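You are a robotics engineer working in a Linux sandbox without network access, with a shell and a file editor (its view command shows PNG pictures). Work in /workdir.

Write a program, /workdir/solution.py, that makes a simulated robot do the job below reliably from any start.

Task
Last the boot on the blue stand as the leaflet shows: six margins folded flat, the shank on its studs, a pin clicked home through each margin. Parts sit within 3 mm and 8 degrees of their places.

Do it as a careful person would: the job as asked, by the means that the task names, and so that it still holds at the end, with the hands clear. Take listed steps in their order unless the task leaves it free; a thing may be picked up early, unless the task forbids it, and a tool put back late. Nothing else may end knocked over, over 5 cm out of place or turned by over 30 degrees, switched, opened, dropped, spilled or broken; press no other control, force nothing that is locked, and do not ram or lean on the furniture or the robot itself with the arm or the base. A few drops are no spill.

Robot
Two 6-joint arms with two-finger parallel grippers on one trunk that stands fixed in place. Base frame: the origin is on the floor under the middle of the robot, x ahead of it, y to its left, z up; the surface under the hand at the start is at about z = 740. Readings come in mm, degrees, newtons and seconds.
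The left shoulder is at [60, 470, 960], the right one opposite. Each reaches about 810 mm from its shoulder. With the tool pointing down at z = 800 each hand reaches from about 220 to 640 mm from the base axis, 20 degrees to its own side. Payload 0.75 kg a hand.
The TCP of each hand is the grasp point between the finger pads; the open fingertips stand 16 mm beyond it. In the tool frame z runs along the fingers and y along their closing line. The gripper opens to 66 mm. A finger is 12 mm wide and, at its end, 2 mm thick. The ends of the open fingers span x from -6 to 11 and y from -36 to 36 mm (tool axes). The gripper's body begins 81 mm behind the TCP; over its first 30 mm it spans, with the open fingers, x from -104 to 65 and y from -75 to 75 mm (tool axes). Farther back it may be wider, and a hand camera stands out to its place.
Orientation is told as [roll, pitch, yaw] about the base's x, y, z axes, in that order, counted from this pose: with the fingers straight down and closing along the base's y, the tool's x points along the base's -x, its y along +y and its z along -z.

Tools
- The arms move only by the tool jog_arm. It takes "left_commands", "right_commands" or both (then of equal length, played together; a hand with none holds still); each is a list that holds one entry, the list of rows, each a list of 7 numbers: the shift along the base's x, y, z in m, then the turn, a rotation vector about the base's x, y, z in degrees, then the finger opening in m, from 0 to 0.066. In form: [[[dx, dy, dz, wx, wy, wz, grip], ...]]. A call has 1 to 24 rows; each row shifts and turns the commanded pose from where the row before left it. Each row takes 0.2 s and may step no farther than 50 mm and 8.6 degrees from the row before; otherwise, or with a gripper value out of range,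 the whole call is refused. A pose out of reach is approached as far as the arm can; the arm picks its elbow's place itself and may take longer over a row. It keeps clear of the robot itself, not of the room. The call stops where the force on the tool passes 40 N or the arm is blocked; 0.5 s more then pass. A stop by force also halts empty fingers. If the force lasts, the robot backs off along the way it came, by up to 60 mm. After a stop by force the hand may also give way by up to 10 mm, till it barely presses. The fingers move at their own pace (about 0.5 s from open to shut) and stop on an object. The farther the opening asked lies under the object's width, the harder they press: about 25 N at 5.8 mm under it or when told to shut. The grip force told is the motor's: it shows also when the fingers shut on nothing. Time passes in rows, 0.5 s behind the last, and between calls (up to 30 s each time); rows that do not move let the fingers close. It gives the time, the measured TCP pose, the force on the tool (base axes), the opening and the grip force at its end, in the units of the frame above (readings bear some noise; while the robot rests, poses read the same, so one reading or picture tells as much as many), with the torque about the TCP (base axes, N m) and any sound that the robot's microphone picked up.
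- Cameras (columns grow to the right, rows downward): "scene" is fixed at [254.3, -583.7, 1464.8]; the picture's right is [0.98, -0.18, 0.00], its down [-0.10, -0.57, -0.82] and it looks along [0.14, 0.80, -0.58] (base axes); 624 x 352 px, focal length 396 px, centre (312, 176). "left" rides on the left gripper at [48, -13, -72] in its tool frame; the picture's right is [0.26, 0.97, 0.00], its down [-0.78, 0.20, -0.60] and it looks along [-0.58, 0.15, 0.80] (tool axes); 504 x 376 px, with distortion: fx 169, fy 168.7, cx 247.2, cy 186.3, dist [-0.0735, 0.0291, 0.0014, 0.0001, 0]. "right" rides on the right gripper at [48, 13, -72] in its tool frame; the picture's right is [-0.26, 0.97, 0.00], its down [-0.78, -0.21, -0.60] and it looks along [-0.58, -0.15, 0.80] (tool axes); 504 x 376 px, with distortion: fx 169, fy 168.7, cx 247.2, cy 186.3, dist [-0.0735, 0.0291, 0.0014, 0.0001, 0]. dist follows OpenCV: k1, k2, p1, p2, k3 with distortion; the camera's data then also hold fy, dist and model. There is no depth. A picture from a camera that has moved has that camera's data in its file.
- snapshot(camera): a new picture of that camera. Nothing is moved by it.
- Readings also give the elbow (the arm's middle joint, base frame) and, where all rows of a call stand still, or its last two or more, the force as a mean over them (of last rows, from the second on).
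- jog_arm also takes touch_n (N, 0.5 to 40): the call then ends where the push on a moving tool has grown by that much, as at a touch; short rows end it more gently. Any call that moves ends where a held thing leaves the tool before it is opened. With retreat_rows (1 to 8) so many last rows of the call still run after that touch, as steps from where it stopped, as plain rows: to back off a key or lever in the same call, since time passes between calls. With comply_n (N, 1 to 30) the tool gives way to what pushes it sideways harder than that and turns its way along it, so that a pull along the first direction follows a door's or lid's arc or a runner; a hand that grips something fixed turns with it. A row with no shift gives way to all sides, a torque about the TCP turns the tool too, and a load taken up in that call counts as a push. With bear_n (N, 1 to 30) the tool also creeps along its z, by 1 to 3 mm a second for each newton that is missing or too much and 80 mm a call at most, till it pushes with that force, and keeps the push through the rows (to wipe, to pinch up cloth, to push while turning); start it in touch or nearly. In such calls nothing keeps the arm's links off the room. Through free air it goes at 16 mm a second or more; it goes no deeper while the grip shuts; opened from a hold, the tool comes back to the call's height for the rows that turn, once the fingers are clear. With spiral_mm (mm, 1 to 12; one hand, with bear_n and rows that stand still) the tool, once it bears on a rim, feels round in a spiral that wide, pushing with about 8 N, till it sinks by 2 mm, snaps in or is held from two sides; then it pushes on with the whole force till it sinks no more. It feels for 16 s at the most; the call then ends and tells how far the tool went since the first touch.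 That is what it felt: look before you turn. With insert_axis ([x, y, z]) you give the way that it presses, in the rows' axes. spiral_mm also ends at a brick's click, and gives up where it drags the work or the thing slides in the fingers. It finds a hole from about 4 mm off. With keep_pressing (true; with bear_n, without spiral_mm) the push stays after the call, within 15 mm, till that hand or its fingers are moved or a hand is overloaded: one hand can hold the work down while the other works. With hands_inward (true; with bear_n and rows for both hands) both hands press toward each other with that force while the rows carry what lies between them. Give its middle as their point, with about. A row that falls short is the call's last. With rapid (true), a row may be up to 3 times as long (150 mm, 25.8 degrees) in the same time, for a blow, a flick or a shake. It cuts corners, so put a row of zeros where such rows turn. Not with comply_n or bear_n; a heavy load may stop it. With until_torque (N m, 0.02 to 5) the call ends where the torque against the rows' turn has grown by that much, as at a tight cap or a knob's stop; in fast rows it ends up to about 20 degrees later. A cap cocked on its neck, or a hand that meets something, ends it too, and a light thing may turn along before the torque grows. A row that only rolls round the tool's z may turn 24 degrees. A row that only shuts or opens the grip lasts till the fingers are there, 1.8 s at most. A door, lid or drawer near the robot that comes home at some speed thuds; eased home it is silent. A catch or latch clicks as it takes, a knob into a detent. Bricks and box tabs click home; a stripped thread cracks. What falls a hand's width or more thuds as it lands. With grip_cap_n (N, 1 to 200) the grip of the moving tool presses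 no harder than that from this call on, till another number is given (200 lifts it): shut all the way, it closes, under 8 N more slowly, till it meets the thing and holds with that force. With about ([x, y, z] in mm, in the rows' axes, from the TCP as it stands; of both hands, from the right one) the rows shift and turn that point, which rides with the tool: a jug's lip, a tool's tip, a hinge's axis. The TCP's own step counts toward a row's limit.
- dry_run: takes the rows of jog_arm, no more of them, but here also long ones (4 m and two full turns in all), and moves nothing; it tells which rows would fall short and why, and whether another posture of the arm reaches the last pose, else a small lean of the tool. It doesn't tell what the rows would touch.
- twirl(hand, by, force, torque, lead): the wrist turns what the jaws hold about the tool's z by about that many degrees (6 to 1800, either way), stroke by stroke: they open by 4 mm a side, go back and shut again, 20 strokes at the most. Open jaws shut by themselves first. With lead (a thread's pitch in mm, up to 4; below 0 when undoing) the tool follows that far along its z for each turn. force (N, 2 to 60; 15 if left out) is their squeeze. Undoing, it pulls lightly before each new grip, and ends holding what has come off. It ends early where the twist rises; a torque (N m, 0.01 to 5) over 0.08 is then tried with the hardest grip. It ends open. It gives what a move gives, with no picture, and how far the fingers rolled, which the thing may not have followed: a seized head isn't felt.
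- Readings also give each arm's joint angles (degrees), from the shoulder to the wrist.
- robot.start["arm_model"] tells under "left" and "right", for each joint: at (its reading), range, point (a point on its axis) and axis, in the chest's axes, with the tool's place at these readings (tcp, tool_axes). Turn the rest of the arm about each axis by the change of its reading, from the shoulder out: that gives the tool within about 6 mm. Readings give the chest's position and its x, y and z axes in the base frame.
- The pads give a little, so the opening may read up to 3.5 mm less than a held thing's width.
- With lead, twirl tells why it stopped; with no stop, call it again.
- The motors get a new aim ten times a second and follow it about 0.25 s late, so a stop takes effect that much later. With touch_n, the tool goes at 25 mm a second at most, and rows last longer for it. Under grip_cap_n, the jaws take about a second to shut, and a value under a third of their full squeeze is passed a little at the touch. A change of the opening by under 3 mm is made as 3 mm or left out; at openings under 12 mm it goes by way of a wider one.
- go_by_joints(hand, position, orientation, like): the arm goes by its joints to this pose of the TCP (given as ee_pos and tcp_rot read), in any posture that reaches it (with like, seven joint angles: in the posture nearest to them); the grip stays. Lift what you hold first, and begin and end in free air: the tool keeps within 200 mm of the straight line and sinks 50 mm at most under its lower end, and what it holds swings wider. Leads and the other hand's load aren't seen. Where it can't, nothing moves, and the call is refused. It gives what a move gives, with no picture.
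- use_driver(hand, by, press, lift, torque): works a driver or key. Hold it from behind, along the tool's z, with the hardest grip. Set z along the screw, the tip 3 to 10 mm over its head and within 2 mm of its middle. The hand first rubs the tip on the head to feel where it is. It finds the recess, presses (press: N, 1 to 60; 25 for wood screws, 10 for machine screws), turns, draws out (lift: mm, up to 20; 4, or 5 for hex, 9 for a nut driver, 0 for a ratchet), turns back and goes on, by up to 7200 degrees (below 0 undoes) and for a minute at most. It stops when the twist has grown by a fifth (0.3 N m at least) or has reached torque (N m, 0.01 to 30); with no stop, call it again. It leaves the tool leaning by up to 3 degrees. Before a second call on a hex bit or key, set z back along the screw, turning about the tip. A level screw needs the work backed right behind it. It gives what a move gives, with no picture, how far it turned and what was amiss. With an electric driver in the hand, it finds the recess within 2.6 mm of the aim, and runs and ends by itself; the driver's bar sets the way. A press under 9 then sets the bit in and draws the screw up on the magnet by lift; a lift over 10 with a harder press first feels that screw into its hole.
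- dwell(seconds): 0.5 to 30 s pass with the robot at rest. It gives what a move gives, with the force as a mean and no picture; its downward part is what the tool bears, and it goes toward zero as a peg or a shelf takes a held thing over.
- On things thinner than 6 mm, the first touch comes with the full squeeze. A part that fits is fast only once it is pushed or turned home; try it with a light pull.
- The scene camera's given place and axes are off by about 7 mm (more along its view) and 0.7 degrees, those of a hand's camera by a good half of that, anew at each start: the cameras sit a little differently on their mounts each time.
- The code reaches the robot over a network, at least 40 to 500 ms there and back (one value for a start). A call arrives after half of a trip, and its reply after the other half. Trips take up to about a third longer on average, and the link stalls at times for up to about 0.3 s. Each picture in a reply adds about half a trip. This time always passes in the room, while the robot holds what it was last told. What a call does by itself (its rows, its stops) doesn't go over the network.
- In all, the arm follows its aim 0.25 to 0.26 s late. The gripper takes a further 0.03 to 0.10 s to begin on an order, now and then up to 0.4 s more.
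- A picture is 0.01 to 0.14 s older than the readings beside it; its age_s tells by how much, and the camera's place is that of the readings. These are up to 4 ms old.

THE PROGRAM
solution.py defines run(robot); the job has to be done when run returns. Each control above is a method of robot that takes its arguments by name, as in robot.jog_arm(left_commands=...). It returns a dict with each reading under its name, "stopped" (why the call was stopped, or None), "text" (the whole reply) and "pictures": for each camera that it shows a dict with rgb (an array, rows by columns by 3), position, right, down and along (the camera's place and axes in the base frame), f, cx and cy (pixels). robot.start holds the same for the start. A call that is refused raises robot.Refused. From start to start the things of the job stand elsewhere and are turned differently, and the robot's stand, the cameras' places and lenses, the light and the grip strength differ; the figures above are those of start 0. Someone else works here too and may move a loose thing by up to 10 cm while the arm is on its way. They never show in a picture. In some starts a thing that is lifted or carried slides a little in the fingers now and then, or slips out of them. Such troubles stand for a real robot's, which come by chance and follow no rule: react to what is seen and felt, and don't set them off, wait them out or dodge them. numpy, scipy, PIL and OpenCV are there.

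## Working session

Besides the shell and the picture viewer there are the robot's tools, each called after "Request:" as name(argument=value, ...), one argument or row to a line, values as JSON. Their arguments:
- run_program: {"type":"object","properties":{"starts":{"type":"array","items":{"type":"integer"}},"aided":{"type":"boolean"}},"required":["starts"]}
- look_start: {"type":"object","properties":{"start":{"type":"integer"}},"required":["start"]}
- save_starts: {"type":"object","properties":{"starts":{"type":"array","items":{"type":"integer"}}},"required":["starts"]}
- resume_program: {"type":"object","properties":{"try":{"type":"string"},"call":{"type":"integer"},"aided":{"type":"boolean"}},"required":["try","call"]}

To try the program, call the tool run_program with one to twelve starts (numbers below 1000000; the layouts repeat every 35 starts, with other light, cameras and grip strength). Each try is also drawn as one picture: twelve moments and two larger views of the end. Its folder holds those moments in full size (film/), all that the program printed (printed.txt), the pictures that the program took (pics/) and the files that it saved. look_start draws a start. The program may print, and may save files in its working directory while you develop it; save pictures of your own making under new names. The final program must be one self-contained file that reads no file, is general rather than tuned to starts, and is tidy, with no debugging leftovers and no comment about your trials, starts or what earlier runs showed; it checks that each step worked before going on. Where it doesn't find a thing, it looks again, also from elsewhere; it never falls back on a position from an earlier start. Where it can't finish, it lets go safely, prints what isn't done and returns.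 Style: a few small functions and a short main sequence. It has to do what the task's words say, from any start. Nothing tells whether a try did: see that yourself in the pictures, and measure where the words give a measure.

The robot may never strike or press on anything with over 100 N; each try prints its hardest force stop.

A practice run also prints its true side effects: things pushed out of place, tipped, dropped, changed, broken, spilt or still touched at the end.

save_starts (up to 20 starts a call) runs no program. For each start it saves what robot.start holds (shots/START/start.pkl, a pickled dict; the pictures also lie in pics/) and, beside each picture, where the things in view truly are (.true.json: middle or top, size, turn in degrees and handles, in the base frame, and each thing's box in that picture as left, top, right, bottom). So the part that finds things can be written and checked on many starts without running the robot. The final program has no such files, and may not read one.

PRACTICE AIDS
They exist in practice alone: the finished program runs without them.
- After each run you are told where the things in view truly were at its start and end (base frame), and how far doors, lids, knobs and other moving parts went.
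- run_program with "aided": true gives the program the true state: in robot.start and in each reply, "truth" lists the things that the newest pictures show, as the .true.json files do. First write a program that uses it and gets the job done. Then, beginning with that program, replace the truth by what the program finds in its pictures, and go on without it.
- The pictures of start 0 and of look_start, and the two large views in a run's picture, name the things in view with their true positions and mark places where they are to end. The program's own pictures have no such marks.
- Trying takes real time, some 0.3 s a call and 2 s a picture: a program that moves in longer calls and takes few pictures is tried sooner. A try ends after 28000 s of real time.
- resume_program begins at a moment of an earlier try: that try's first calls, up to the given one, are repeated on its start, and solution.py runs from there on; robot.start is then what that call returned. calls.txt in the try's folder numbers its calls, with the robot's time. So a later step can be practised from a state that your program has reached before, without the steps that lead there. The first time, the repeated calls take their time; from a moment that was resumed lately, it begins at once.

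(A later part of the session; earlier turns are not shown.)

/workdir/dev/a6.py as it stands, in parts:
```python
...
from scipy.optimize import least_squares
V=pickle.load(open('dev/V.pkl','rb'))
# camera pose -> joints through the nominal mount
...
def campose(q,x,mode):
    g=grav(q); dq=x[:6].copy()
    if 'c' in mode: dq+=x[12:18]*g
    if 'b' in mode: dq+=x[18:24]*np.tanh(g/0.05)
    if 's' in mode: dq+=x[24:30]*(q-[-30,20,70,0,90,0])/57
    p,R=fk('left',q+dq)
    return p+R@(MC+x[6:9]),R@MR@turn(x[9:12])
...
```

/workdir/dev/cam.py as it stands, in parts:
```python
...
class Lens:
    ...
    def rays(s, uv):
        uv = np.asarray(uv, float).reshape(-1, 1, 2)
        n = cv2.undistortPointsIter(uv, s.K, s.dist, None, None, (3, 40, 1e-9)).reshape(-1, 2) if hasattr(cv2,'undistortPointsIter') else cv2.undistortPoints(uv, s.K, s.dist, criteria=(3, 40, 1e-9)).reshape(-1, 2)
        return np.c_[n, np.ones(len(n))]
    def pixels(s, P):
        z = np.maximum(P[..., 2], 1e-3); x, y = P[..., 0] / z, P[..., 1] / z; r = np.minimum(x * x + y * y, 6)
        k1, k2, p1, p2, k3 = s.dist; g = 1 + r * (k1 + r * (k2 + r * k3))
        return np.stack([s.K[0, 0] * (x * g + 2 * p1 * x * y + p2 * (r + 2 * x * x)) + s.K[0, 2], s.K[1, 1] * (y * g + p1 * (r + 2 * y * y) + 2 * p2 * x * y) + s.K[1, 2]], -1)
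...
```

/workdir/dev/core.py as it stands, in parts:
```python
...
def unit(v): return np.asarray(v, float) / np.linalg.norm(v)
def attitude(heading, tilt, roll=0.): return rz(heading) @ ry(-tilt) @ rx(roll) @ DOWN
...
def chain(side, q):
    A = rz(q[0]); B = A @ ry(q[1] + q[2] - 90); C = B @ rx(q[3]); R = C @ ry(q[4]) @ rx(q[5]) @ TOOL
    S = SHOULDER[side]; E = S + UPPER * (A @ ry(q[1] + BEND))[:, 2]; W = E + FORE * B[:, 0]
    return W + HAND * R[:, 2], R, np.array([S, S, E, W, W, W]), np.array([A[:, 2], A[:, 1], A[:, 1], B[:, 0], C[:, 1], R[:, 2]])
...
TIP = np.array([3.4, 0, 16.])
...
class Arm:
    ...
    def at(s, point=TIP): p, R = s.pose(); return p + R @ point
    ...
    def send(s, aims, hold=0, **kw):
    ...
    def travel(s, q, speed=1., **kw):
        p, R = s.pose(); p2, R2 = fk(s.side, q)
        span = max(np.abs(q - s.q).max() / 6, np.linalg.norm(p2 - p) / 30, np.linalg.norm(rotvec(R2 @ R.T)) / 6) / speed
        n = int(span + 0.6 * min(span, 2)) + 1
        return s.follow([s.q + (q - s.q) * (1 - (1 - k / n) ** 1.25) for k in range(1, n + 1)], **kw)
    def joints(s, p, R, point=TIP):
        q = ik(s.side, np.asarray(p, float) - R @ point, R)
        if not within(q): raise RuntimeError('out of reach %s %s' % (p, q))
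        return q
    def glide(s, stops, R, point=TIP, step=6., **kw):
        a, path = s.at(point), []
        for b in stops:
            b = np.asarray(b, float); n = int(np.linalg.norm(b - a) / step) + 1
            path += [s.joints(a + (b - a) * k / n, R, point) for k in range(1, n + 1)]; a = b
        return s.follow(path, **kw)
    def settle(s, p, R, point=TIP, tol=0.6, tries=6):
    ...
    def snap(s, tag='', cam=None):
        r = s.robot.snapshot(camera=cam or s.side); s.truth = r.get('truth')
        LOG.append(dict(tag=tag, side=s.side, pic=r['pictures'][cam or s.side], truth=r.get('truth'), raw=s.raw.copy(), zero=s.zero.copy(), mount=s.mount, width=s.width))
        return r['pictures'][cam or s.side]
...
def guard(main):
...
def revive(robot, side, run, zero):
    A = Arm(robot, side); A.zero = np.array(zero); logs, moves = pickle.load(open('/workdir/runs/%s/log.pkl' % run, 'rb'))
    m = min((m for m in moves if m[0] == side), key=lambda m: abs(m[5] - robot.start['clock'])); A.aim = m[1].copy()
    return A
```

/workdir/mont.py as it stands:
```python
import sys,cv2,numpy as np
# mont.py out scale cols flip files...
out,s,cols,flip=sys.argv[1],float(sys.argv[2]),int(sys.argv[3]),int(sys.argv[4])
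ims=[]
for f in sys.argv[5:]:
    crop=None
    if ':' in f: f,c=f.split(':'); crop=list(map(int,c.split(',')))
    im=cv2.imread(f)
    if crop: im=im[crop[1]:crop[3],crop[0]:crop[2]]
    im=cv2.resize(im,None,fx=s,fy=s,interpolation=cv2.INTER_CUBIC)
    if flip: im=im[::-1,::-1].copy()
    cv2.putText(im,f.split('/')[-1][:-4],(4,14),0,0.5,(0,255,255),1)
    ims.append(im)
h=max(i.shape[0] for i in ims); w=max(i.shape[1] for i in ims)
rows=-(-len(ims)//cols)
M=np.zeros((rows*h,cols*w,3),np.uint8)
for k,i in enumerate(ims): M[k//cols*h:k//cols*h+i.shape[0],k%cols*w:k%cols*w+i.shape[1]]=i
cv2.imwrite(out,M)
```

```bash
cd /workdir && d=$(ls -d runs/* | tail -1); cut -c1-250 $d/printed.txt; python mont.py v/a.png 3 4 0 $(ls $d/pics/*left.png | tail -n 12 | sed 's/$/:180,90,330,200/')
```

```text
3 [ 0.25 -0.17 -4.02] [ 0.    0.01 -1.  ] [-0.6  0.4  8.4] [ 0.16 -3.03 -1.85  0.1   0.31  0.01] [ 0.04  0.46  0.41 -0.28 -0.29  0.06]
5 [ 0.26 -0.02 -5.05] [ 0.01  0.01 -1.  ] [ 0.9 -2.3  8.4] [-0.07 -2.73 -2.36  0.16  0.54  0.02] [-0.01  0.74  0.42 -0.8  -0.22  0.15]
[([487.0, 274.0, 929.0], 1)]
7 [ 0.27 -0.02 -5.36] [ 0.01  0.01 -1.  ] [ 2.4 -4.4 13.4] [-0.2  -4.17 -3.92 -0.03  0.51 -0.04] [-0.    1.05  0.62 -0.81 -0.31 -0.13]
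9 [ 0.58 -0.17 -5.88] [ 0.01  0.01 -1.  ] [ 3.6 -4.5 15. ] [ 0.09 -4.7  -4.53 -0.08  0.51 -0.12] [-0.01  1.21  0.76 -1.09 -0.35  0.03]
[([487.0, 274.0, 928.0], 1)]
11 [ 0.19  0.   -6.71] [ 0.01  0.01 -1.  ] [-1.5  2.  13.5] [ 0.13 -5.15 -2.87  0.25  0.09  0.03] [ 0.02  1.52  0.69 -1.36 -0.38  0.08]
13 [ 0.22  0.05 -6.92] [ 0.01  0.01 -1.  ] [ 5.3 -5.1 17.5] [ 0.35 -5.56 -5.56 -0.07  0.51 -0.21] [ 0.    1.75  0.9  -1.53 -0.48  0.1 ]
[([487.0, 274.0, 927.0], 1)]
TEXT ['heard: snap']
15 [ 0.2   0.15 -9.82] [ 0.01  0.01 -1.  ] [ 6.4 -3.2 14.8] [ 0.9  -4.73 -4.91  0.32  0.56  0.01] [-0.07  1.71  0.9  -1.95 -0.26  0.08]
17 [  0.44  -0.02 -10.46] [ 0.01  0.01 -1.  ] [ 6.  -4.3 21.9] [ 0.48 -7.1  -6.54 -0.16  0.14 -0.19] [-0.03  2.17  1.07 -2.08 -0.46  0.39]
[([487.0, 274.0, 923.0], 1)]
19 [  0.58   0.07 -10.56] [ 0.01  0.01 -1.  ] [ 4.2 -4.7 26.2] [ 0.33 -8.56 -7.18 -0.15  0.66 -0.16] [-0.    2.46  1.21 -2.2  -0.63 -0.03]
21 [  0.71   0.13 -10.66] [ 0.02  0.01 -1.  ] [ 0.5 -0.7 26. ] [-0.11 -9.19 -6.3   0.18  0.06  0.  ] [-0.01  2.71  1.27 -2.5  -0.64  0.05]
[([487.0, 274.0, 923.0], 1)]
23 [  0.72   0.06 -10.66] [ 0.02  0.01 -1.  ] [ 4.7 -3.5 29.4] [ 0.43 -9.84 -7.95 -0.1   0.25 -0.16] [-0.    2.94  1.51 -2.31 -0.75 -0.07]
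25 [  0.75   0.12 -10.67] [ 0.02  0.01 -1.  ] [ 4.9 -4.1 30.8] [  0.5  -10.29  -8.39  -0.13   0.45  -0.22] [-0.    3.18  1.58 -2.61 -0.81 -0.09]
[([487.0, 274.0, 923.0], 1)]
27 [  0.75   0.14 -10.87] [ 0.02  0.01 -1.  ] [ 5.6 -4.9 29.3] [ 0.53 -9.68 -8.25  0.1   0.75 -0.11] [-0.01  3.39  1.67 -2.83 -0.81 -0.27]
29 [  0.71   0.46 -11.4 ] [ 0.02  0.01 -1.  ] [ 6.4 -3.7 30.9] [  0.75 -10.37  -8.7    0.22   0.47  -0.07] [-0.05  3.63  1.72 -3.09 -0.8  -0.28]
[([487.0, 274.0, 923.0], 1)]
clock: 221.7
left_ee_pos: [480.4, 287.6, 933.9]
left_tcp_rot: [-1.4, -55.0, 18.3]
left_wrist_force: [6.4, -3.7, 30.9]
left_wrist_torque: [0.25, -0.48, 0.26]
left_gripper_width: 10.6
left_gripper_force: 25.1
left_joint angles: [41.0, 11.8, 0.0, 118.2, -77.2, 45.2, 115.3]
left_elbow: [150.1, 391.0, 1241.0]
right_ee_pos: [298.2, -403.4, 1049.7]
right_tcp_rot: [0.5, -0.4, 9.8]
right_wrist_force: [-0.6, -0.5, 0.3]
right_wrist_torque: [0.0, -0.01, 0.01]
right_gripper_width: 66.1
right_gripper_force: 0.0
right_joint angles: [15.3, -21.4, 0.0, 113.6, 0.5, 87.3, 5.4]
right_elbow: [8.1, -484.0, 1261.0]
left joints allow a turn about the tool's z of: [290.0, -60.0]
chest position: [-0.3, -0.2, 960.0]
chest axes: [[1.0, 0.0, 0.0003], [0.0, 1.0, 0.0004], [-0.0003, -0.0004, 1.0]]
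STOP stopped in row 1 (left hand): the force on the tool passed its limit at 51 N (the readings are from after the stop); the commanded pose is now the measured one
TEXT ['stops so far: 1, the hardest at 51 N', 'stopped in row 1 (left hand): the force on the tool passed its limit at 51 N (the readings are from after the stop); the commanded pose is now the measured one']
[([487.0, 274.0, 923.0], 1)]
TEXT ['stops so far: 1, the hardest at 51 N']
[([487.0, 274.0, 923.0], 1)]
                                                                                                                                                                                                                                                          
```

View /workdir/v/a.png

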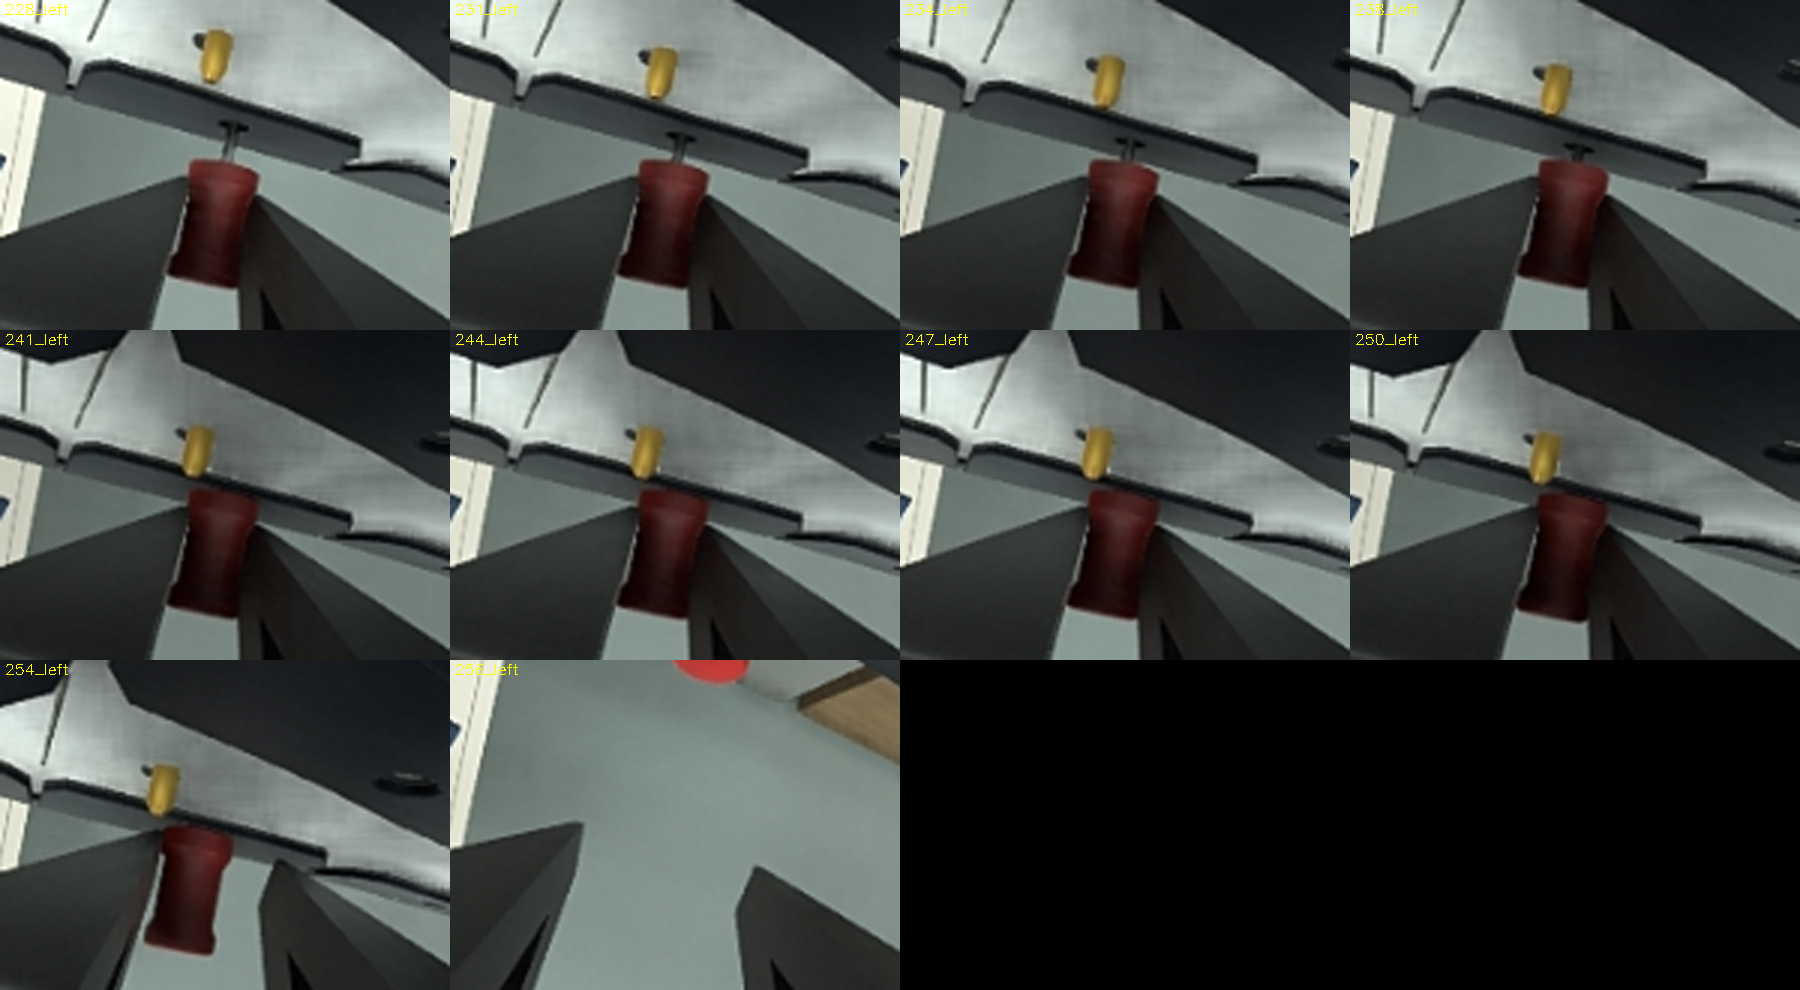

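```bash
cd /workdir && cat > dev/a12.py <<'EOF'
from a6 import *
from scipy import ndimage as ni
LOG,_=pickle.load(open('runs/006_start0/log.pkl','rb'))
x=np.r_[-0.9,0.35,-0.26,2.65,-1.32,0.67,-4.76,-0.7,8.79,-0.18,0.12,0.11]
B=np.array([467.45,276,916])
T=B+np.array([(2,-15,4),(1,53,4)],float)
obs=[[] for t in T]
for l in LOG:
    pic=l['pic']; L=Lens(pic); L.K[:2,2]+=[-0.6,-0.88]; c,R=campose(l['q'],x,'')
    f=pic['rgb'].astype(np.float32); y=(f[...,:2].mean(2)-f[...,2])
    lab,n=ni.label(y>30); C=np.array(ni.center_of_mass(np.clip(y,0,60),lab,range(1,n+1)))[:,::-1]
    for k,t in enumerate(T):
        P=(t-c)@R; uv=L.pixels(P); d=np.linalg.norm(C-uv,axis=1)
        if P[2]>0 and d.min()<9 and 8<uv[0]<495 and uv[1]>8: obs[k].append((c,unit(R@L.rays(C[d.argmin()])[0])))
for t,o in zip(T,obs):
    w=np.ones(len(o))
    for it in range(6):
        A=sum(k*(np.eye(3)-np.outer(d,d)) for k,(c,d) in zip(w,o)); b=sum(k*(np.eye(3)-np.outer(d,d))@c for k,(c,d) in zip(w,o)); P=np.linalg.solve(A,b)
        e=np.array([np.linalg.norm(np.cross(P-c,d)) for c,d in o]); w=1/(1+(e/.5)**2)
    print(len(o),P-B,np.median(e))
LOG,_=pickle.load(open('runs/004_start0/log.pkl','rb'))[:2] if False else (None,None)
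EOF
cd dev && sed -i 's#dev/V.pkl#/workdir/dev/V.pkl#' a6.py && cd .. && python dev/a12.py
cat > dev/e8.py <<'EOF'
def shank(A): return [(t['centre'], t['yaw'], t['tilt'], t['foot_top_z']) for t in A.truth if 'shank' in t['name']]
def main(robot):
    L = revive(robot, 'left', '008_start0', [-0.9, 0.35, -0.26, 2.65, -1.32, 0.67]); L.grip = 66
    B = np.array([467.45, 276, 916]); S = np.array([496, 30.5, 761.])
    L.travel(L.joints(B + [0, -150, 60], attitude(-60, 10)))
    for d, h, t in [((0, -30, 110), -90, 20), ((0, -25, 70), -90, 20), ((10, 0, 60), -40, 25), ((20, 10, 60), 0, 20), ((0, -30, 35), -90, 20)]:
        try: L.travel(L.joints(S + d, attitude(h, t)), hold=1); L.snap('shank')
        except RuntimeError as e: print(e)
    R = attitude(-90, 18); L.grip = 30
    L.glide([S + [0, 0, 12]], R); L.settle(S + [0, 0, 12], R); L.snap('near')
    L.glide([S + [0, 0, -2]], R, step=4); L.settle(S + [0, 0, -2], R); print(L.at() - S, L.force); L.snap('at')
    L.grip = 0; L.send([], 3); print(L.width, L.at() - S, L.force); L.snap('shut'); print(shank(L))
    L.glide([S + [0, 0, 40]], R); L.snap('up'); print(shank(L), L.width, L.at())
    L.glide([S + [0, 0, 220]], R, step=25)
    R = attitude(-90, 18); P = B + [1.5, 19, 0]
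    L.travel(L.joints(P + [0, 0, 40], R)); L.snap('over'); print(shank(L), L.at() - P)
    L.glide([P + [0, 0, 12]], R); L.settle(P + [0, 0, 12], R); L.snap('over'); print(shank(L), L.at() - P)
run = guard(main)
EOF
cat dev/core.py dev/e8.py > solution.py; sed -n 33,42p runs/008_start0/calls.txt
```

```text
44 [  0.23 -14.41   2.5 ] 0.23327321026113326
38 [ 0.45 52.61  2.35] 0.1907676987342533
33 51.8 s jog_arm
34 52.5 s jog_arm
35 55.9 s jog_arm
36 57.1 s jog_arm
37 58.2 s jog_arm
38 61.2 s jog_arm
39 63.4 s jog_arm
40 64.2 s jog_arm
41 64.9 s jog_arm
42 65.0 s snapshot
```

Request:
resume_program(
  try="008_start0",
  call=38,
  aided=true,
)

```text
start 0: the program ran to its end; ended at 93 s after 32 calls; force stops 1, the hardest at 40 N; side effects: lasting shank is still touched; picture: runs/011_start0/film.png
truly, at the start (base frame, mm): steel shank middle [493.0, 30.0, 762.0], turned -90.0 degrees; red lasting pin middle [311.0, 7.0, 746.0], turned 82.0 degrees; red lasting pin middle [574.0, 115.0, 746.0], turned -91.0 degrees; red lasting pin middle [383.0, -58.0, 746.0], turned 104.0 degrees; red lasting pin middle [324.0, 117.0, 746.0], turned -60.0 degrees; red lasting pin middle [454.0, -105.0, 746.0], turned -177.0 degrees; red lasting pin middle [297.0, 186.0, 746.0], turned 150.0 degrees; near waist margin middle [430.0, 274.0, 926.0], turned to 75.9 degrees (shut 0.0, open 80.0); near heel margin middle [434.0, 327.0, 926.0], turned to 77.1 degrees (shut 0.0, open 80.0); near ball margin middle [424.0, 221.0, 926.0], turned to 77.9 degrees (shut 0.0, open 80.0); far waist margin middle [496.0, 274.0, 926.0], turned to 74.1 degrees (shut 0.0, open 80.0); far heel margin middle [492.0, 327.0, 926.0], turned to 74.5 degrees (shut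 0.0, open 80.0); far ball margin middle [500.0, 221.0, 926.0], turned to 76.6 degrees (shut 0.0, open 80.0); pin block middle [448.0, 30.0, 750.0], turned -90.0 degrees; orange heel lift middle [460.0, -220.0, 744.0], turned -88.0 degrees; brown heel lift middle [369.0, -310.0, 744.0], turned -100.0 degrees
truly, at the end (base frame, mm): steel shank middle [494.0, 30.0, 803.0], turned -90.0 degrees; red lasting pin middle [311.0, 7.0, 746.0], turned 82.0 degrees; red lasting pin middle [574.0, 115.0, 746.0], turned -91.0 degrees; red lasting pin middle [383.0, -58.0, 746.0], turned 104.0 degrees; red lasting pin middle [324.0, 117.0, 746.0], turned -60.0 degrees; red lasting pin middle [297.0, 186.0, 746.0], turned 150.0 degrees; pin block middle [448.0, 30.0, 750.0], turned -90.0 degrees; lasting leaflet middle [720.0, 44.0, 873.0], turned -87.0 degrees; near ball margin middle [431.0, 221.0, 920.0], turned to 12.8 degrees (shut 0.0, open 80.0); black top piece middle [548.0, -220.0, 744.0], turned -98.0 degrees; press bar middle [338.0, -495.0, 746.0], turned -90.0 degrees; brown heel lift middle [369.0, -310.0, 744.0], turned -100.0 degrees; cream heel lift middle [550.0, -311.0, 744.0], turned -100.0 degrees; brass wing nut middle [578.0, -435.0, 750.0], turned -110.0 degrees; orange heel lift middle [369.0, -680.0, 744.0], turned -83.0 degrees
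truly, parts that move: near waist margin turns from 0 (shut) to 80 (open) degrees: 75.9 at the start, -0 to 75.9 on the way, -0 at the end; near heel margin turns from 0 (shut) to 80 (open) degrees: 77.1 at the start, -0 to 77.1 on the way, -0 at the end; near ball margin turns from 0 (shut) to 80 (open) degrees: 77.9 at the start, 12.8 to 77.9 on the way, 12.8 at the end; far waist margin turns from 0 (shut) to 80 (open) degrees: 74.1 at the start, -0 to 74.1 on the way, -0 at the end; far heel margin turns from 0 (shut) to 80 (open) degrees: 74.5 at the start, -0 to 74.5 on the way, 3 at the end; far ball margin turns from 0 (shut) to 80 (open) degrees: 76.6 at the start, -0 to 76.6 on the way, -0 at the end
2, in run
    try: main(robot)
         ~~~~^^^^^^^
  File "solution.py", line 153, in main
    L.glide([S + [0, 0, 220]], R, step=25)
    ~~~~~~~^^^^^^^^^^^^^^^^^^^^^^^^^^^^^^^
  File "solution.py", line 105, in glide
    path += [s.joints(a + (b - a) * k / n, R, point) for k in range(1, n + 1)]; a = b
             ~~~~~~~~^^^^^^^^^^^^^^^^^^^^^^^^^^^^^^^
  File "solution.py", line 99, in joints
    if not within(q): raise RuntimeError('out of reach %s %s' % (p, q))
                      ^^^^^^^^^^^^^^^^^^^^^^^^^^^^^^^^^^^^^^^^^^^^^^^^^
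RuntimeError: out of reach [496.12  30.53 958.3 ] None
```

```bash
cd /workdir && d=$(ls -d runs/* | tail -1); cut -c1-250 $d/printed.txt; python mont.py v/a.png 1.3 3 0 $(ls $d/pics/*left.png | tail -n 11)
```

```text
STOP stopped in row 4 (left hand): the force on the tool passed its limit at 40 N (the readings are from after the stop); the commanded pose is now the measured one
TEXT ['stops so far: 1, the hardest at 40 N', 'stopped in row 4 (left hand): the force on the tool passed its limit at 40 N (the readings are from after the stop); the commanded pose is now the measured one']
TEXT ['stops so far: 1, the hardest at 40 N']
TEXT ['stops so far: 1, the hardest at 40 N']
TEXT ['stops so far: 1, the hardest at 40 N']
TEXT ['stops so far: 1, the hardest at 40 N']
TEXT ['stops so far: 1, the hardest at 40 N']
TEXT ['stops so far: 1, the hardest at 40 N']
TEXT ['stops so far: 1, the hardest at 40 N']
TEXT ['stops so far: 1, the hardest at 40 N']
TEXT ['stops so far: 1, the hardest at 40 N']
TEXT ['stops so far: 1, the hardest at 40 N']
TEXT ['stops so far: 1, the hardest at 40 N']
TEXT ['stops so far: 1, the hardest at 40 N']
TEXT ['stops so far: 1, the hardest at 40 N']
[-0.48  0.32 -2.05] [-21.3  17.    3.2]
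TEXT ['stops so far: 1, the hardest at 40 N']
11.9 [-0.38  0.01 -1.85] [-15.1  13.6   3.1]
[([493.0, 30.0, 763.0], -90.0, 0, [760.0, 765.0])]
TEXT ['stops so far: 1, the hardest at 40 N']
[([494.0, 30.0, 803.0], -90.0, 0, [800.0, 805.0])] 11.9 [496.96  30.75 799.39]
Traceback (most recent call last):
  File "solution.py", line 132, in run
    try: main(robot)
         ~~~~^^^^^^^
  File "solution.py", line 153, in main
    L.glide([S + [0, 0, 220]], R, step=25)
    ~~~~~~~^^^^^^^^^^^^^^^^^^^^^^^^^^^^^^^
  File "solution.py", line 105, in glide
    path += [s.joints(a + (b - a) * k / n, R, point) for k in range(1, n + 1)]; a = b
             ~~~~~~~~^^^^^^^^^^^^^^^^^^^^^^^^^^^^^^^
  File "solution.py", line 99, in joints
    if not within(q): raise RuntimeError('out of reach %s %s' % (p, q))
                      ^^^^^^^^^^^^^^^^^^^^^^^^^^^^^^^^^^^^^^^^^^^^^^^^^
RuntimeError: out of reach [496.12  30.53 958.3 ] None
Traceback (most recent call last):
  File "solution.py", line 132, in run
    try: main(robot)
         ~~~~^^^^^^^
  File "solution.py", line 153, in main
    L.glide([S + [0, 0, 220]], R, step=25)
    ~~~~~~~^^^^^^^^^^^^^^^^^^^^^^^^^^^^^^^
  File "solution.py", line 105, in glide
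    path += [s.joints(a + (b - a) * k / n, R, point) for k in range(1, n + 1)]; a = b
             ~~~~~~~~^^^^^^^^^^^^^^^^^^^^^^^^^^^^^^^
  File "solution.py", line 99, in joints
    if not within(q): raise RuntimeError('out of reach %s %s' % (p, q))
                      ^^^^^^^^^^^^^^^^^^^^^^^^^^^^^^^^^^^^^^^^^^^^^^^^^
RuntimeError: out of reach [496.12  30.53 958.3 ] None

                                                                                                                                                                                                                                                          
```

View /workdir/v/a.png

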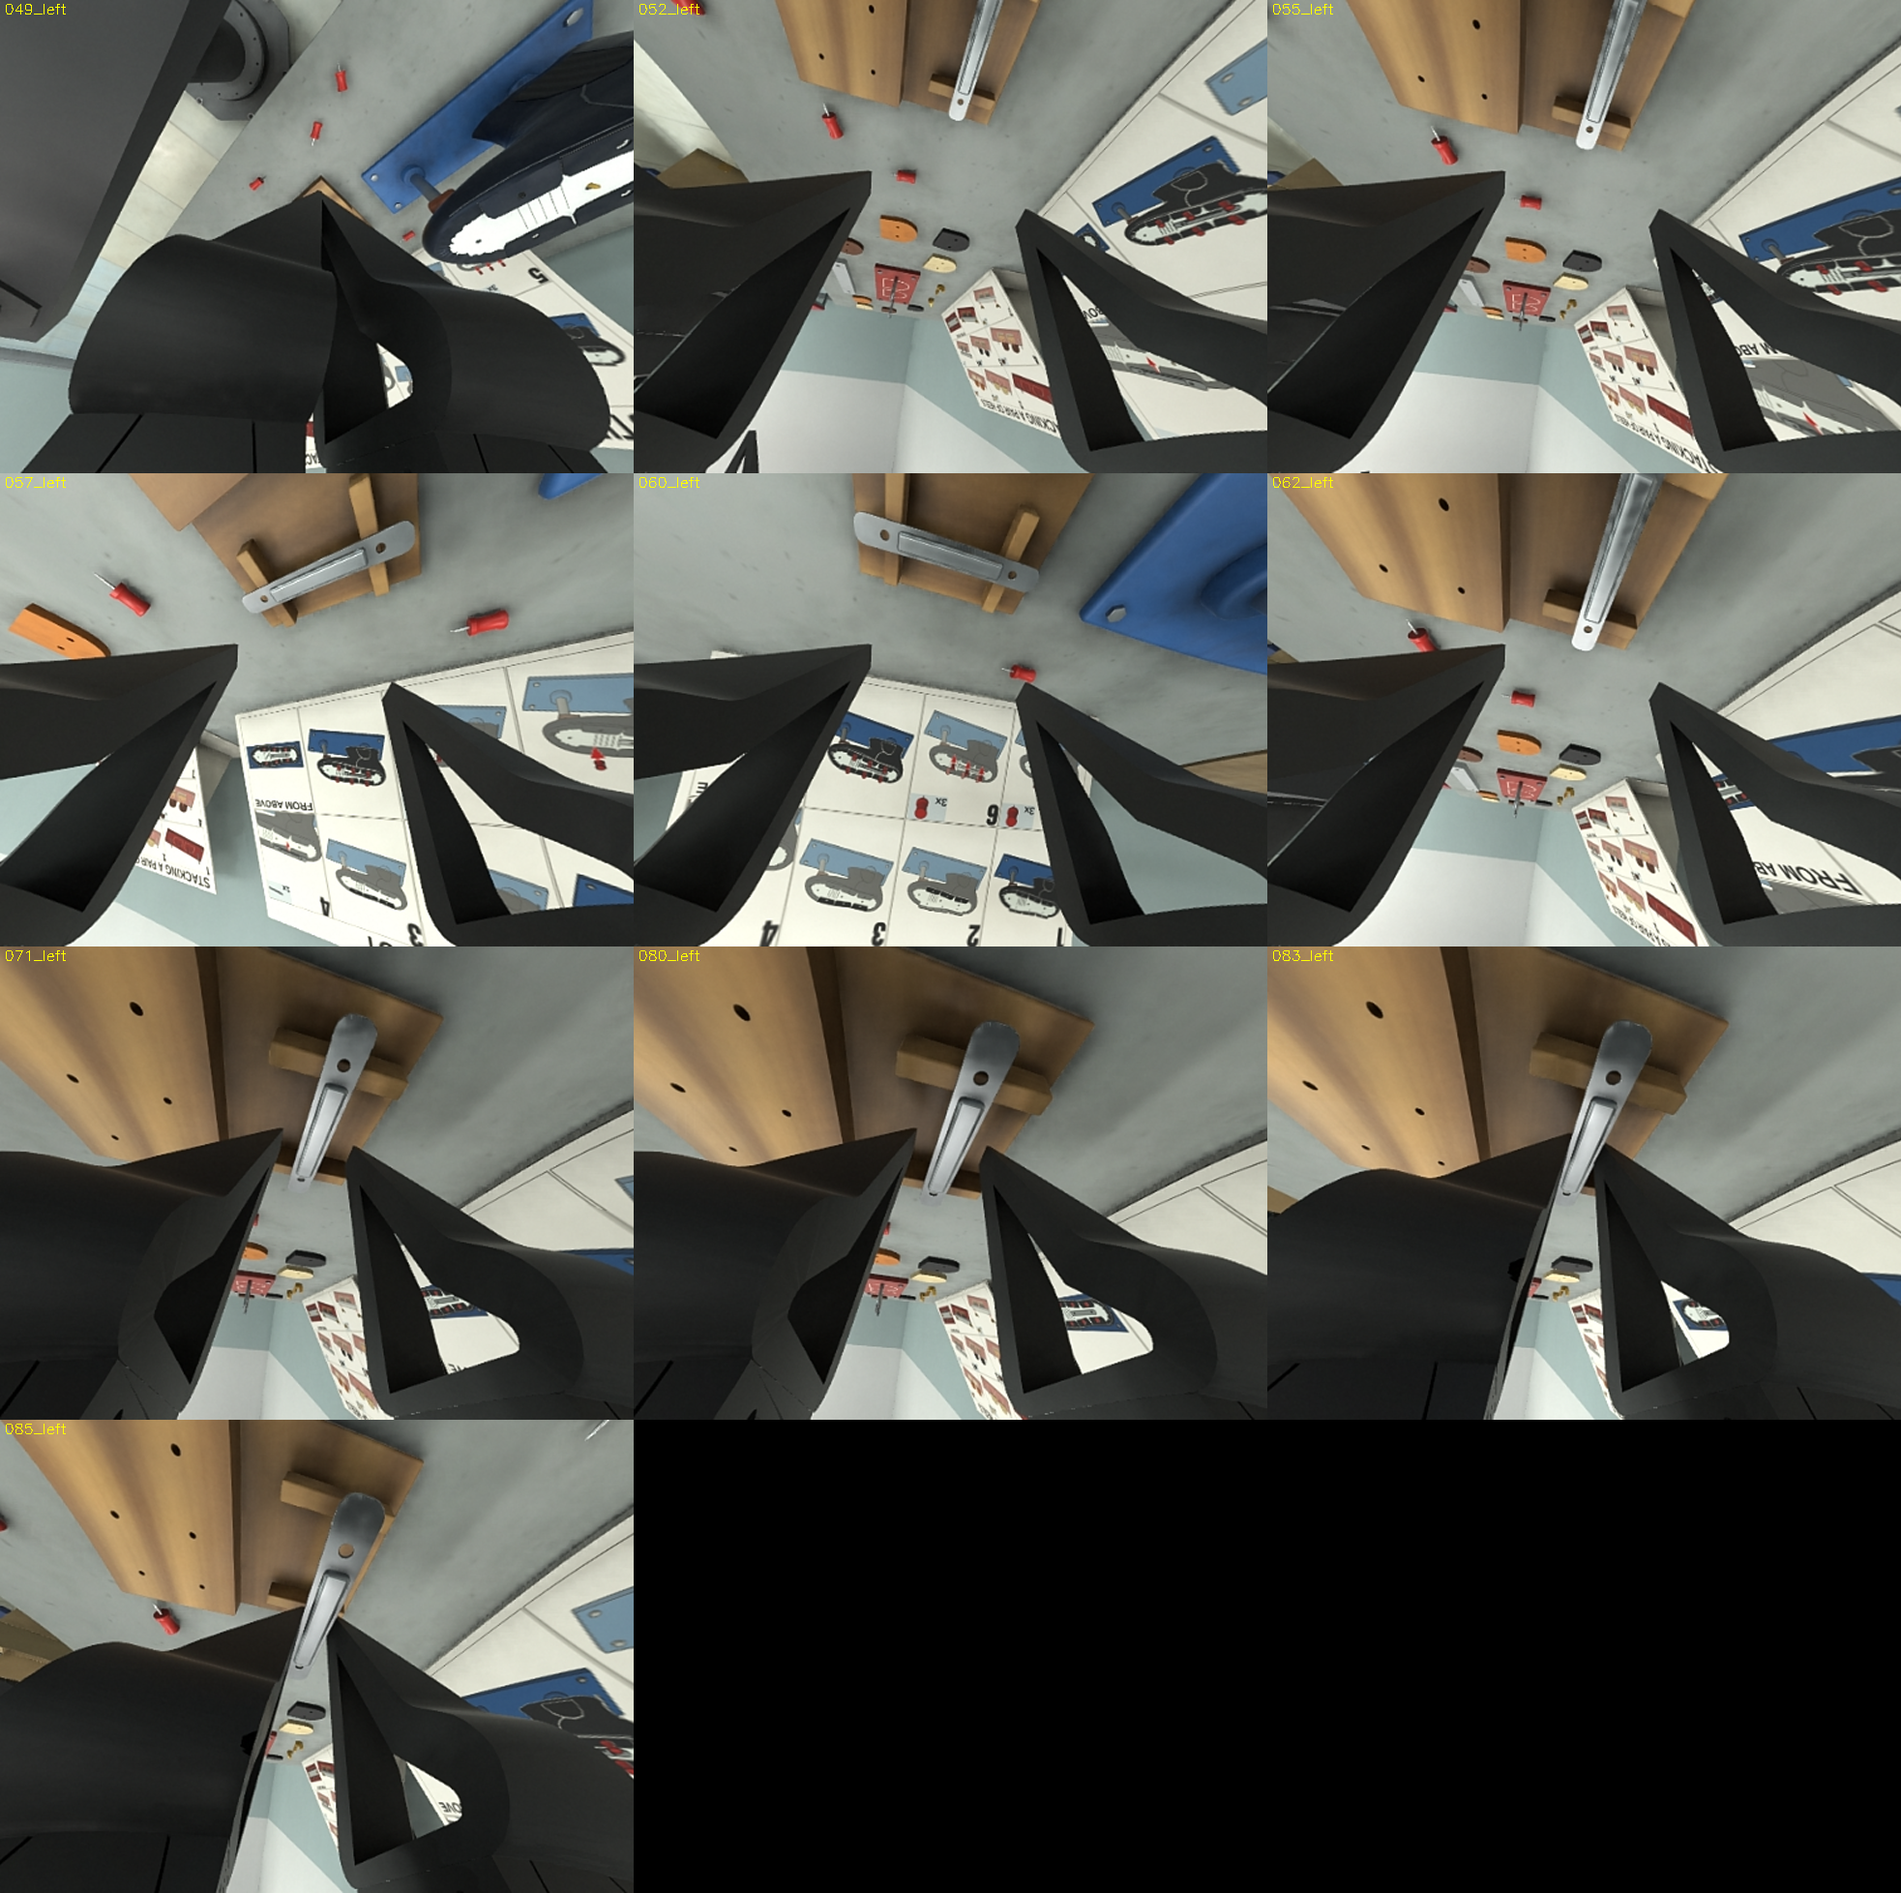

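```bash
cd /workdir && python - <<'EOF'
import sys; sys.path.insert(0,'/workdir/dev')
from core import *
LOG,M=pickle.load(open('runs/011_start0/log.pkl','rb'))
z=np.array([-0.9, 0.35, -0.26, 2.65, -1.32, 0.67])
for k,(s,aim,raw,tq,f,c) in enumerate(M):
    p,R,P,A=chain('left',raw+z); print(k,c,p+R@TIP,raw,np.linalg.norm(P[3]-P[0]).round(),tq,f)
EOF
```

```text
0 63.3 [467.15 126.78 975.44] [-37.76  29.51  60.73  -6.66  81.91  20.92] 551.0 [-0.31 -1.75  2.18  0.07  0.13  0.01] [-18.4  13.5  -6.7]
1 65.7 [494.67   3.43 869.66] [-41.36  59.94  26.67 -17.72  81.7   47.98] 601.0 [ 0.81 -2.57  0.22  0.12  0.47 -0.02] [-22.5  21.9  -1. ]
2 67.1 [495.05   3.31 828.25] [-41.32  59.66  35.23 -18.39  73.34  50.4 ] 593.0 [-0.15  4.03 -0.21  0.12  0.44  0.  ] [ 29.4 -25.9  -1.2]
3 70.2 [506.79  31.5  819.37] [-44.54  46.06  64.71   1.5   45.86  -8.12] 542.0 [ 0.67  4.84 -1.14 -0.06  0.39 -0.03] [ 20.9 -18.9  -5.2]
4 72.9 [516.5   39.12 822.61] [-47.54  56.4   42.76  14.18  69.73 -53.43] 584.0 [-0.31 -2.27  1.35 -0.16 -0.49 -0.02] [-22.6  24.2  -0.8]
5 77.5 [495.82  -0.21 796.13] [-41.47  63.84  33.02 -18.6   72.04  50.17] 595.0 [-0.41 -1.6   0.42  0.13 -0.1   0.  ] [-17.  14.   1.]
6 78.8 [497.33   7.92 794.59] [-41.26  62.24  36.23 -17.39  70.75  50.81] 592.0 [ 0.33 -2.9   0.52 -0.01 -0.39  0.04] [-24.6  22.2   1.9]
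7 79.6 [488.48  24.79 755.42] [-40.7   62.1   43.79 -17.74  66.22  52.68] 582.0 [-0.94  5.45 -0.23 -0.12  0.4  -0.11] [ 27.  -25.3  -8.4]
8 80.5 [493.56  28.95 766.59] [-40.12  59.58  46.81 -17.92  64.31  53.89] 578.0 [-0.53  4.53 -0.79 -0.01  0.43 -0.03] [ 26.5 -23.3  -6.2]
9 81.3 [494.61  29.54 771.63] [-40.06  58.79  47.44 -17.82  64.06  53.88] 577.0 [-0.36  4.77 -0.51 -0.11 -0.09 -0.07] [ 22.8 -20.2  -7.4]
10 82.1 [497.08  29.9  776.45] [-39.86  58.6   46.89 -17.82  64.58  54.07] 577.0 [-0.52  3.64  2.32  0.08 -0.41  0.01] [-6.4  3.9 -7.3]
11 82.9 [497.72  31.13 774.22] [-39.89  58.53  47.43 -17.4   63.97  54.36] 577.0 [ 0.27  4.15 -0.63 -0.16  0.42 -0.1 ] [ 24.2 -19.5  -5.3]
12 83.7 [495.46  32.53 770.22] [-39.96  58.47  48.27 -17.35  63.55  54.37] 575.0 [-0.18  5.13 -0.57  0.06  0.46  0.05] [ 26.8 -22.5  -7. ]
13 84.9 [498.32  30.05 763.28] [-39.73  59.44  47.93 -18.33  62.22  54.88] 576.0 [ 0.55 -1.78  0.37  0.12  0.43  0.05] [-7.7  8.   3.6]
14 85.7 [496.81  29.62 761.79] [-39.91  59.53  48.   -18.11  62.23  54.89] 576.0 [ 0.46 -1.52 -1.55 -0.12  0.01 -0.05] [ 6.9 -4.8  2.8]
15 86.5 [493.79  32.32 756.35] [-39.94  59.55  48.94 -18.04  61.96  54.89] 574.0 [ 0.29 -2.12 -1.61 -0.04  0.43 -0.05] [ 6.5 -4.6  4.5]
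16 87.2 [494.62  31.34 757.27] [-39.94  59.57  48.76 -18.11  61.85  54.89] 574.0 [ 0.83 -2.11  1.7  -0.01  0.07  0.01] [-20.5  19.1   3.5]
17 88.0 [495.99  28.82 760.  ] [-40.03  59.69  48.04 -18.11  62.02  54.77] 576.0 [-0.37 -2.11  0.64  0.13 -0.02  0.03] [-14.   10.9   3.4]
18 88.8 [494.35  31.78 756.45] [-39.9   59.67  48.7  -18.17  61.99  54.83] 574.0 [-0.32 -1.51 -1.67 -0.11 -0.2  -0.08] [ 6.1 -6.1  2.4]
19 89.5 [495.52  30.82 758.95] [-39.89  59.72  48.13 -18.14  62.35  54.8 ] 575.0 [-0.37 -2.06  1.57  0.01 -0.03  0.02] [-21.3  17.    3.2]
20 91.0 [495.62  30.51 759.15] [-39.91  59.74  48.06 -18.14  62.35  54.65] 575.0 [ 0.36 -1.93  0.98  0.18  0.    0.1 ] [-15.1  13.6   3.1]
21 93.1 [496.96  30.75 799.39] [-39.85  56.35  46.83 -17.41  66.64  53.37] 577.0 [ 0.11  4.25  2.13 -0.15 -0.44 -0.03] [-1.5  1.2 -8.3]
```

```bash
cd /workdir && cat tab.py | head -40; cat > dev/lay.py <<'EOF'
import json,glob,numpy as np
def layout(s):
    T=[]
    for f in sorted(glob.glob('/workdir/shots/%d/pics/*.true.json'%s)):
        for t in json.load(open(f))['things']:
            if not any(u['name']==t['name'] and u['centre']==t['centre'] for u in T): T.append(t)
    g=lambda n:[t for t in T if t['name']==n]
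    m=g('near waist margin'); B=np.array(m[0]['pivot'])+[31.7,-27,-2] if m else np.array(g('far waist margin')[0]['pivot'])+[-32.3,-27,-2]
    return dict(B=B,pins=g('red lasting pin'),shank=g('steel shank'),block=g('pin block'),leaf=g('lasting leaflet'),T=T)
if __name__=='__main__':
    for s in range(35):
        l=layout(s); f=lambda ts:' '.join('(%d,%d,%d|%d%s)'%(*t['centre'],t['yaw'],'' if t['tilt'] in(0,90) else ' t%d'%t['tilt']) for t in ts)
        print(s,l['B'][:2].round(),'S',f(l['shank']),'L',[ (np.array(t['centre'])-l['B'])[:2].round().tolist()+[t['yaw']] for t in l['leaf']],'P',f(l['pins']).replace(',746',''))
    print(l['leaf'])
    print(sorted({t['name'] for s in range(35) for t in layout(s)['T']}))
EOF
python dev/lay.py
```

```text
import json,pickle,sys,numpy as np
for s in range(40):
    d=pickle.load(open(f'shots/{s}/start.pkl','rb'))
    th={}
    pins=set()
    for c in ['scene','left','right']:
        for t in json.load(open(f'shots/{s}/pics/000_{c}.true.json'))['things']:
            if 'pin' in t['name'] and 'lasting' in t['name']: pins.add(tuple(int(x) for x in t['centre'])+(int(t['yaw']),t['tilt']))
            else: th[t['name']]=t
    print(s,'L',d['left_ee_pos'],'R',d['right_ee_pos'],'cam',d['pictures']['scene']['position'],d['pictures']['scene']['f'],d['chest position'])
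    print('   ',{k:(v['centre'],v.get('yaw',v.get('now'))) for k,v in th.items() if k in('steel shank','pin block','near ball margin','far heel margin')})
    print('   ',sorted(pins), [k for k in th if 'margin' not in k and k not in('steel shank','pin block')])
0 [463. 274.] S (493,30,762|-90) L [] P (311,7|82) (574,115|-91) (383,-58|104) (324,117|-60) (454,-105|-177) (297,186|150)
1 [463. 274.] S (400,52,762|-68) L [] P (528,-72|35) (402,-85|10) (443,55|11) (560,86|72) (325,104|66)
2 [463. 174.] S (475,-90,762|-87) L [] P (407,48,750|-144 t105) (286,0|-175) (445,-209|-38) (517,-198|174) (539,-56|-90)
3 [463. 174.] S (493,-70,762|-90) L [] P (341,-69|-125) (371,76|164) (288,126|-6) (383,-195|23) (310,-169|146) (481,-193|19)
4 [463. 224.] S (493,-20,762|-90) L [] P (356,155|66) (409,109,751|-180 t110) (346,8|-81) (589,-49|-121) (291,-65|150) (550,-133|-33)
5 [463. 174.] S (493,-70,762|-90) L [] P (477,14,750|-97 t106) (355,57|-36) (370,107|81) (569,-103|90) (478,-181|-116) (402,-227|95)
6 [463. 174.] S (477,-110,762|-100) L [] P (537,-150|179) (301,117|-9) (568,-149|-91) (562,-59|24)
7 [513. 224.] S (543,-20,762|-90) L [] P (425,85|159) (505,37,750|152 t108) (582,-171|27) (402,-119|-115) (338,94|-78) (466,-105|-136)
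8 [463. 174.] S  L [] P (279,-31|91) (318,-103|-103) (374,-154|-37) (577,-124|44) (527,-166|-125)
9 [413. 274.] S (456,33,762|-90) L [] P (312,140|80) (265,-36|165) (420,64,752|162) (525,-29|-36) (270,52|-163) (333,264|89)
10 [463. 174.] S (493,-70,762|-90) L [] P (292,126|-141) (402,-150|13) (392,-212|13) (360,-92|-36) (380,72|-153) (582,-56|104)
11 [463. 174.] S (493,-70,762|-90) L [] P (586,-40|105) (555,-92|-63) (375,70|138) (313,22|9) (306,-105|174) (535,-200|-178)
12 [413. 224.] S (443,-20,762|-90) L [] P (289,163|158) (514,-17|94) (301,-75|-44) (288,69|20) (418,38,747|110 t93) (318,-177|-125)
13 [413. 274.] S (443,30,762|-90) L [] P (265,95|114) (281,214|103) (302,140|-18) (363,-125|73) (487,-93|105) (536,67|6)
14 [413. 224.] S (455,-21,762|-89) L [] P (485,66|-85) (377,66,750|-67 t106) (254,-23|-87) (531,87|-133) (293,144|48) (311,-116|-155)
15 [463. 224.] S (469,-16,762|-89) L [] P (434,-166|-65) (534,-54|65) (547,-157|55) (537,45|14) (364,161|-122) (547,9|22)
16 [413. 224.] S (478,6,762|-91) L [] P (418,-135|178) (285,-35|-175) (295,2|151) (392,-85|134) (256,185|82) (332,-146|-107)
17 [513. 224.] S (543,-20,762|-90) L [] P (356,180|-88) (583,60|-174) (496,-178|-78) (509,-59,752|171) (492,10,764|173) (467,-123|179)
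18 [463. 174.] S (493,-70,762|-90) L [] P (561,-187|-151) (500,-169|62) (300,41|-180) (348,60|-13) (337,-53|63)
19 [513. 224.] S (547,-5,762|-83) L [] P (384,-32|30) (455,-128|-17) (644,73|100) (364,5|-5) (510,22,752|15) (350,205|-112)
20 [463. 174.] S (493,-70,762|-90) L [] P (312,-218|-108) (546,-3|87) (330,-36|-3) (343,11|-79) (471,-198|80) (300,-151|-41)
21 [413. 324.] S (443,80,762|-90) L [] P (466,-50|123) (271,30|-81) (326,216|-178) (265,216|-160) (450,-3|20) (415,-51|-112)
22 [413. 224.] S (443,-20,762|-90) L [] P (328,175|153) (534,-42|-12) (329,-134|121) (273,-54|-108)
23 [513. 224.] S (543,-20,762|-90) L [] P (387,13|1) (522,-109|15) (392,126|16) (344,-113|21) (505,9,752|-174) (411,-110|-161)
24 [463. 174.] S (493,-70,762|-90) L [] P (579,-30|-88) (376,90|14) (525,-78,751|-30 t112) (555,-149|-50) (421,-202|-106) (328,-112|100)
25 [413. 224.] S (443,-20,762|-90) L [] P (399,37,747|15 t93) (363,-136|-159) (268,-78|-54) (487,-135|120) (298,111|109) (270,195|91)
26 [463. 324.] S (512,93,762|-93) L [] P (286,134|28) (343,233|-5) (347,90|37) (495,-51|-59) (561,-65|-78) (412,3|-34)
27 [463. 174.] S (479,-68,762|-86) L [] P (359,42|-134) (581,-87|163) (495,-179|18) (443,-95,752|1) (383,147|-63) (318,0|138)
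28 [463. 224.] S (493,-20,762|-90) L [] P (641,188|139) (579,-53|180) (293,-52|-97) (458,11,752|-27) (309,31|5)
29 [413. 324.] S (443,80,762|-90) L [] P (423,4|140) (281,90|82) (535,-8|118) (340,49,764|38 t1) (291,146|63)
30 [463. 174.] S (493,-70,762|-90) L [] P (543,-98|-132) (447,-198|66) (338,31|-106) (405,49|173) (334,-196|-138) (301,-46|-18)
31 [413. 224.] S (445,-36,762|-92) L [] P (303,-21|-30) (484,63|-125) (330,52|154) (516,-65|114) (516,1|55) (285,101|113)
32 [463. 174.] S (493,-70,762|-90) L [] P (500,-203|-87) (384,76|63) (290,50|-156) (375,129|46) (565,-50|121) (336,-186|16)
33 [463. 174.] S (509,-44,762|-92) L [] P (415,-202|70) (314,11|-17) (323,-156|-141) (485,-174|-39) (566,-137|68)
34 [413.  24.] S (443,-220,762|-90) L [] P (320,-29|-4) (557,-107|103) (337,-307|-9) (275,-134|-155) (340,-135|63) (551,-248|35)
[]
['black top piece', 'brown heel lift', 'cream heel lift', 'far ball margin', 'far heel margin', 'far waist margin', 'near ball margin', 'near heel margin', 'near waist margin', 'orange heel lift', 'pin block', 'red lasting pin', 'steel shank']
```

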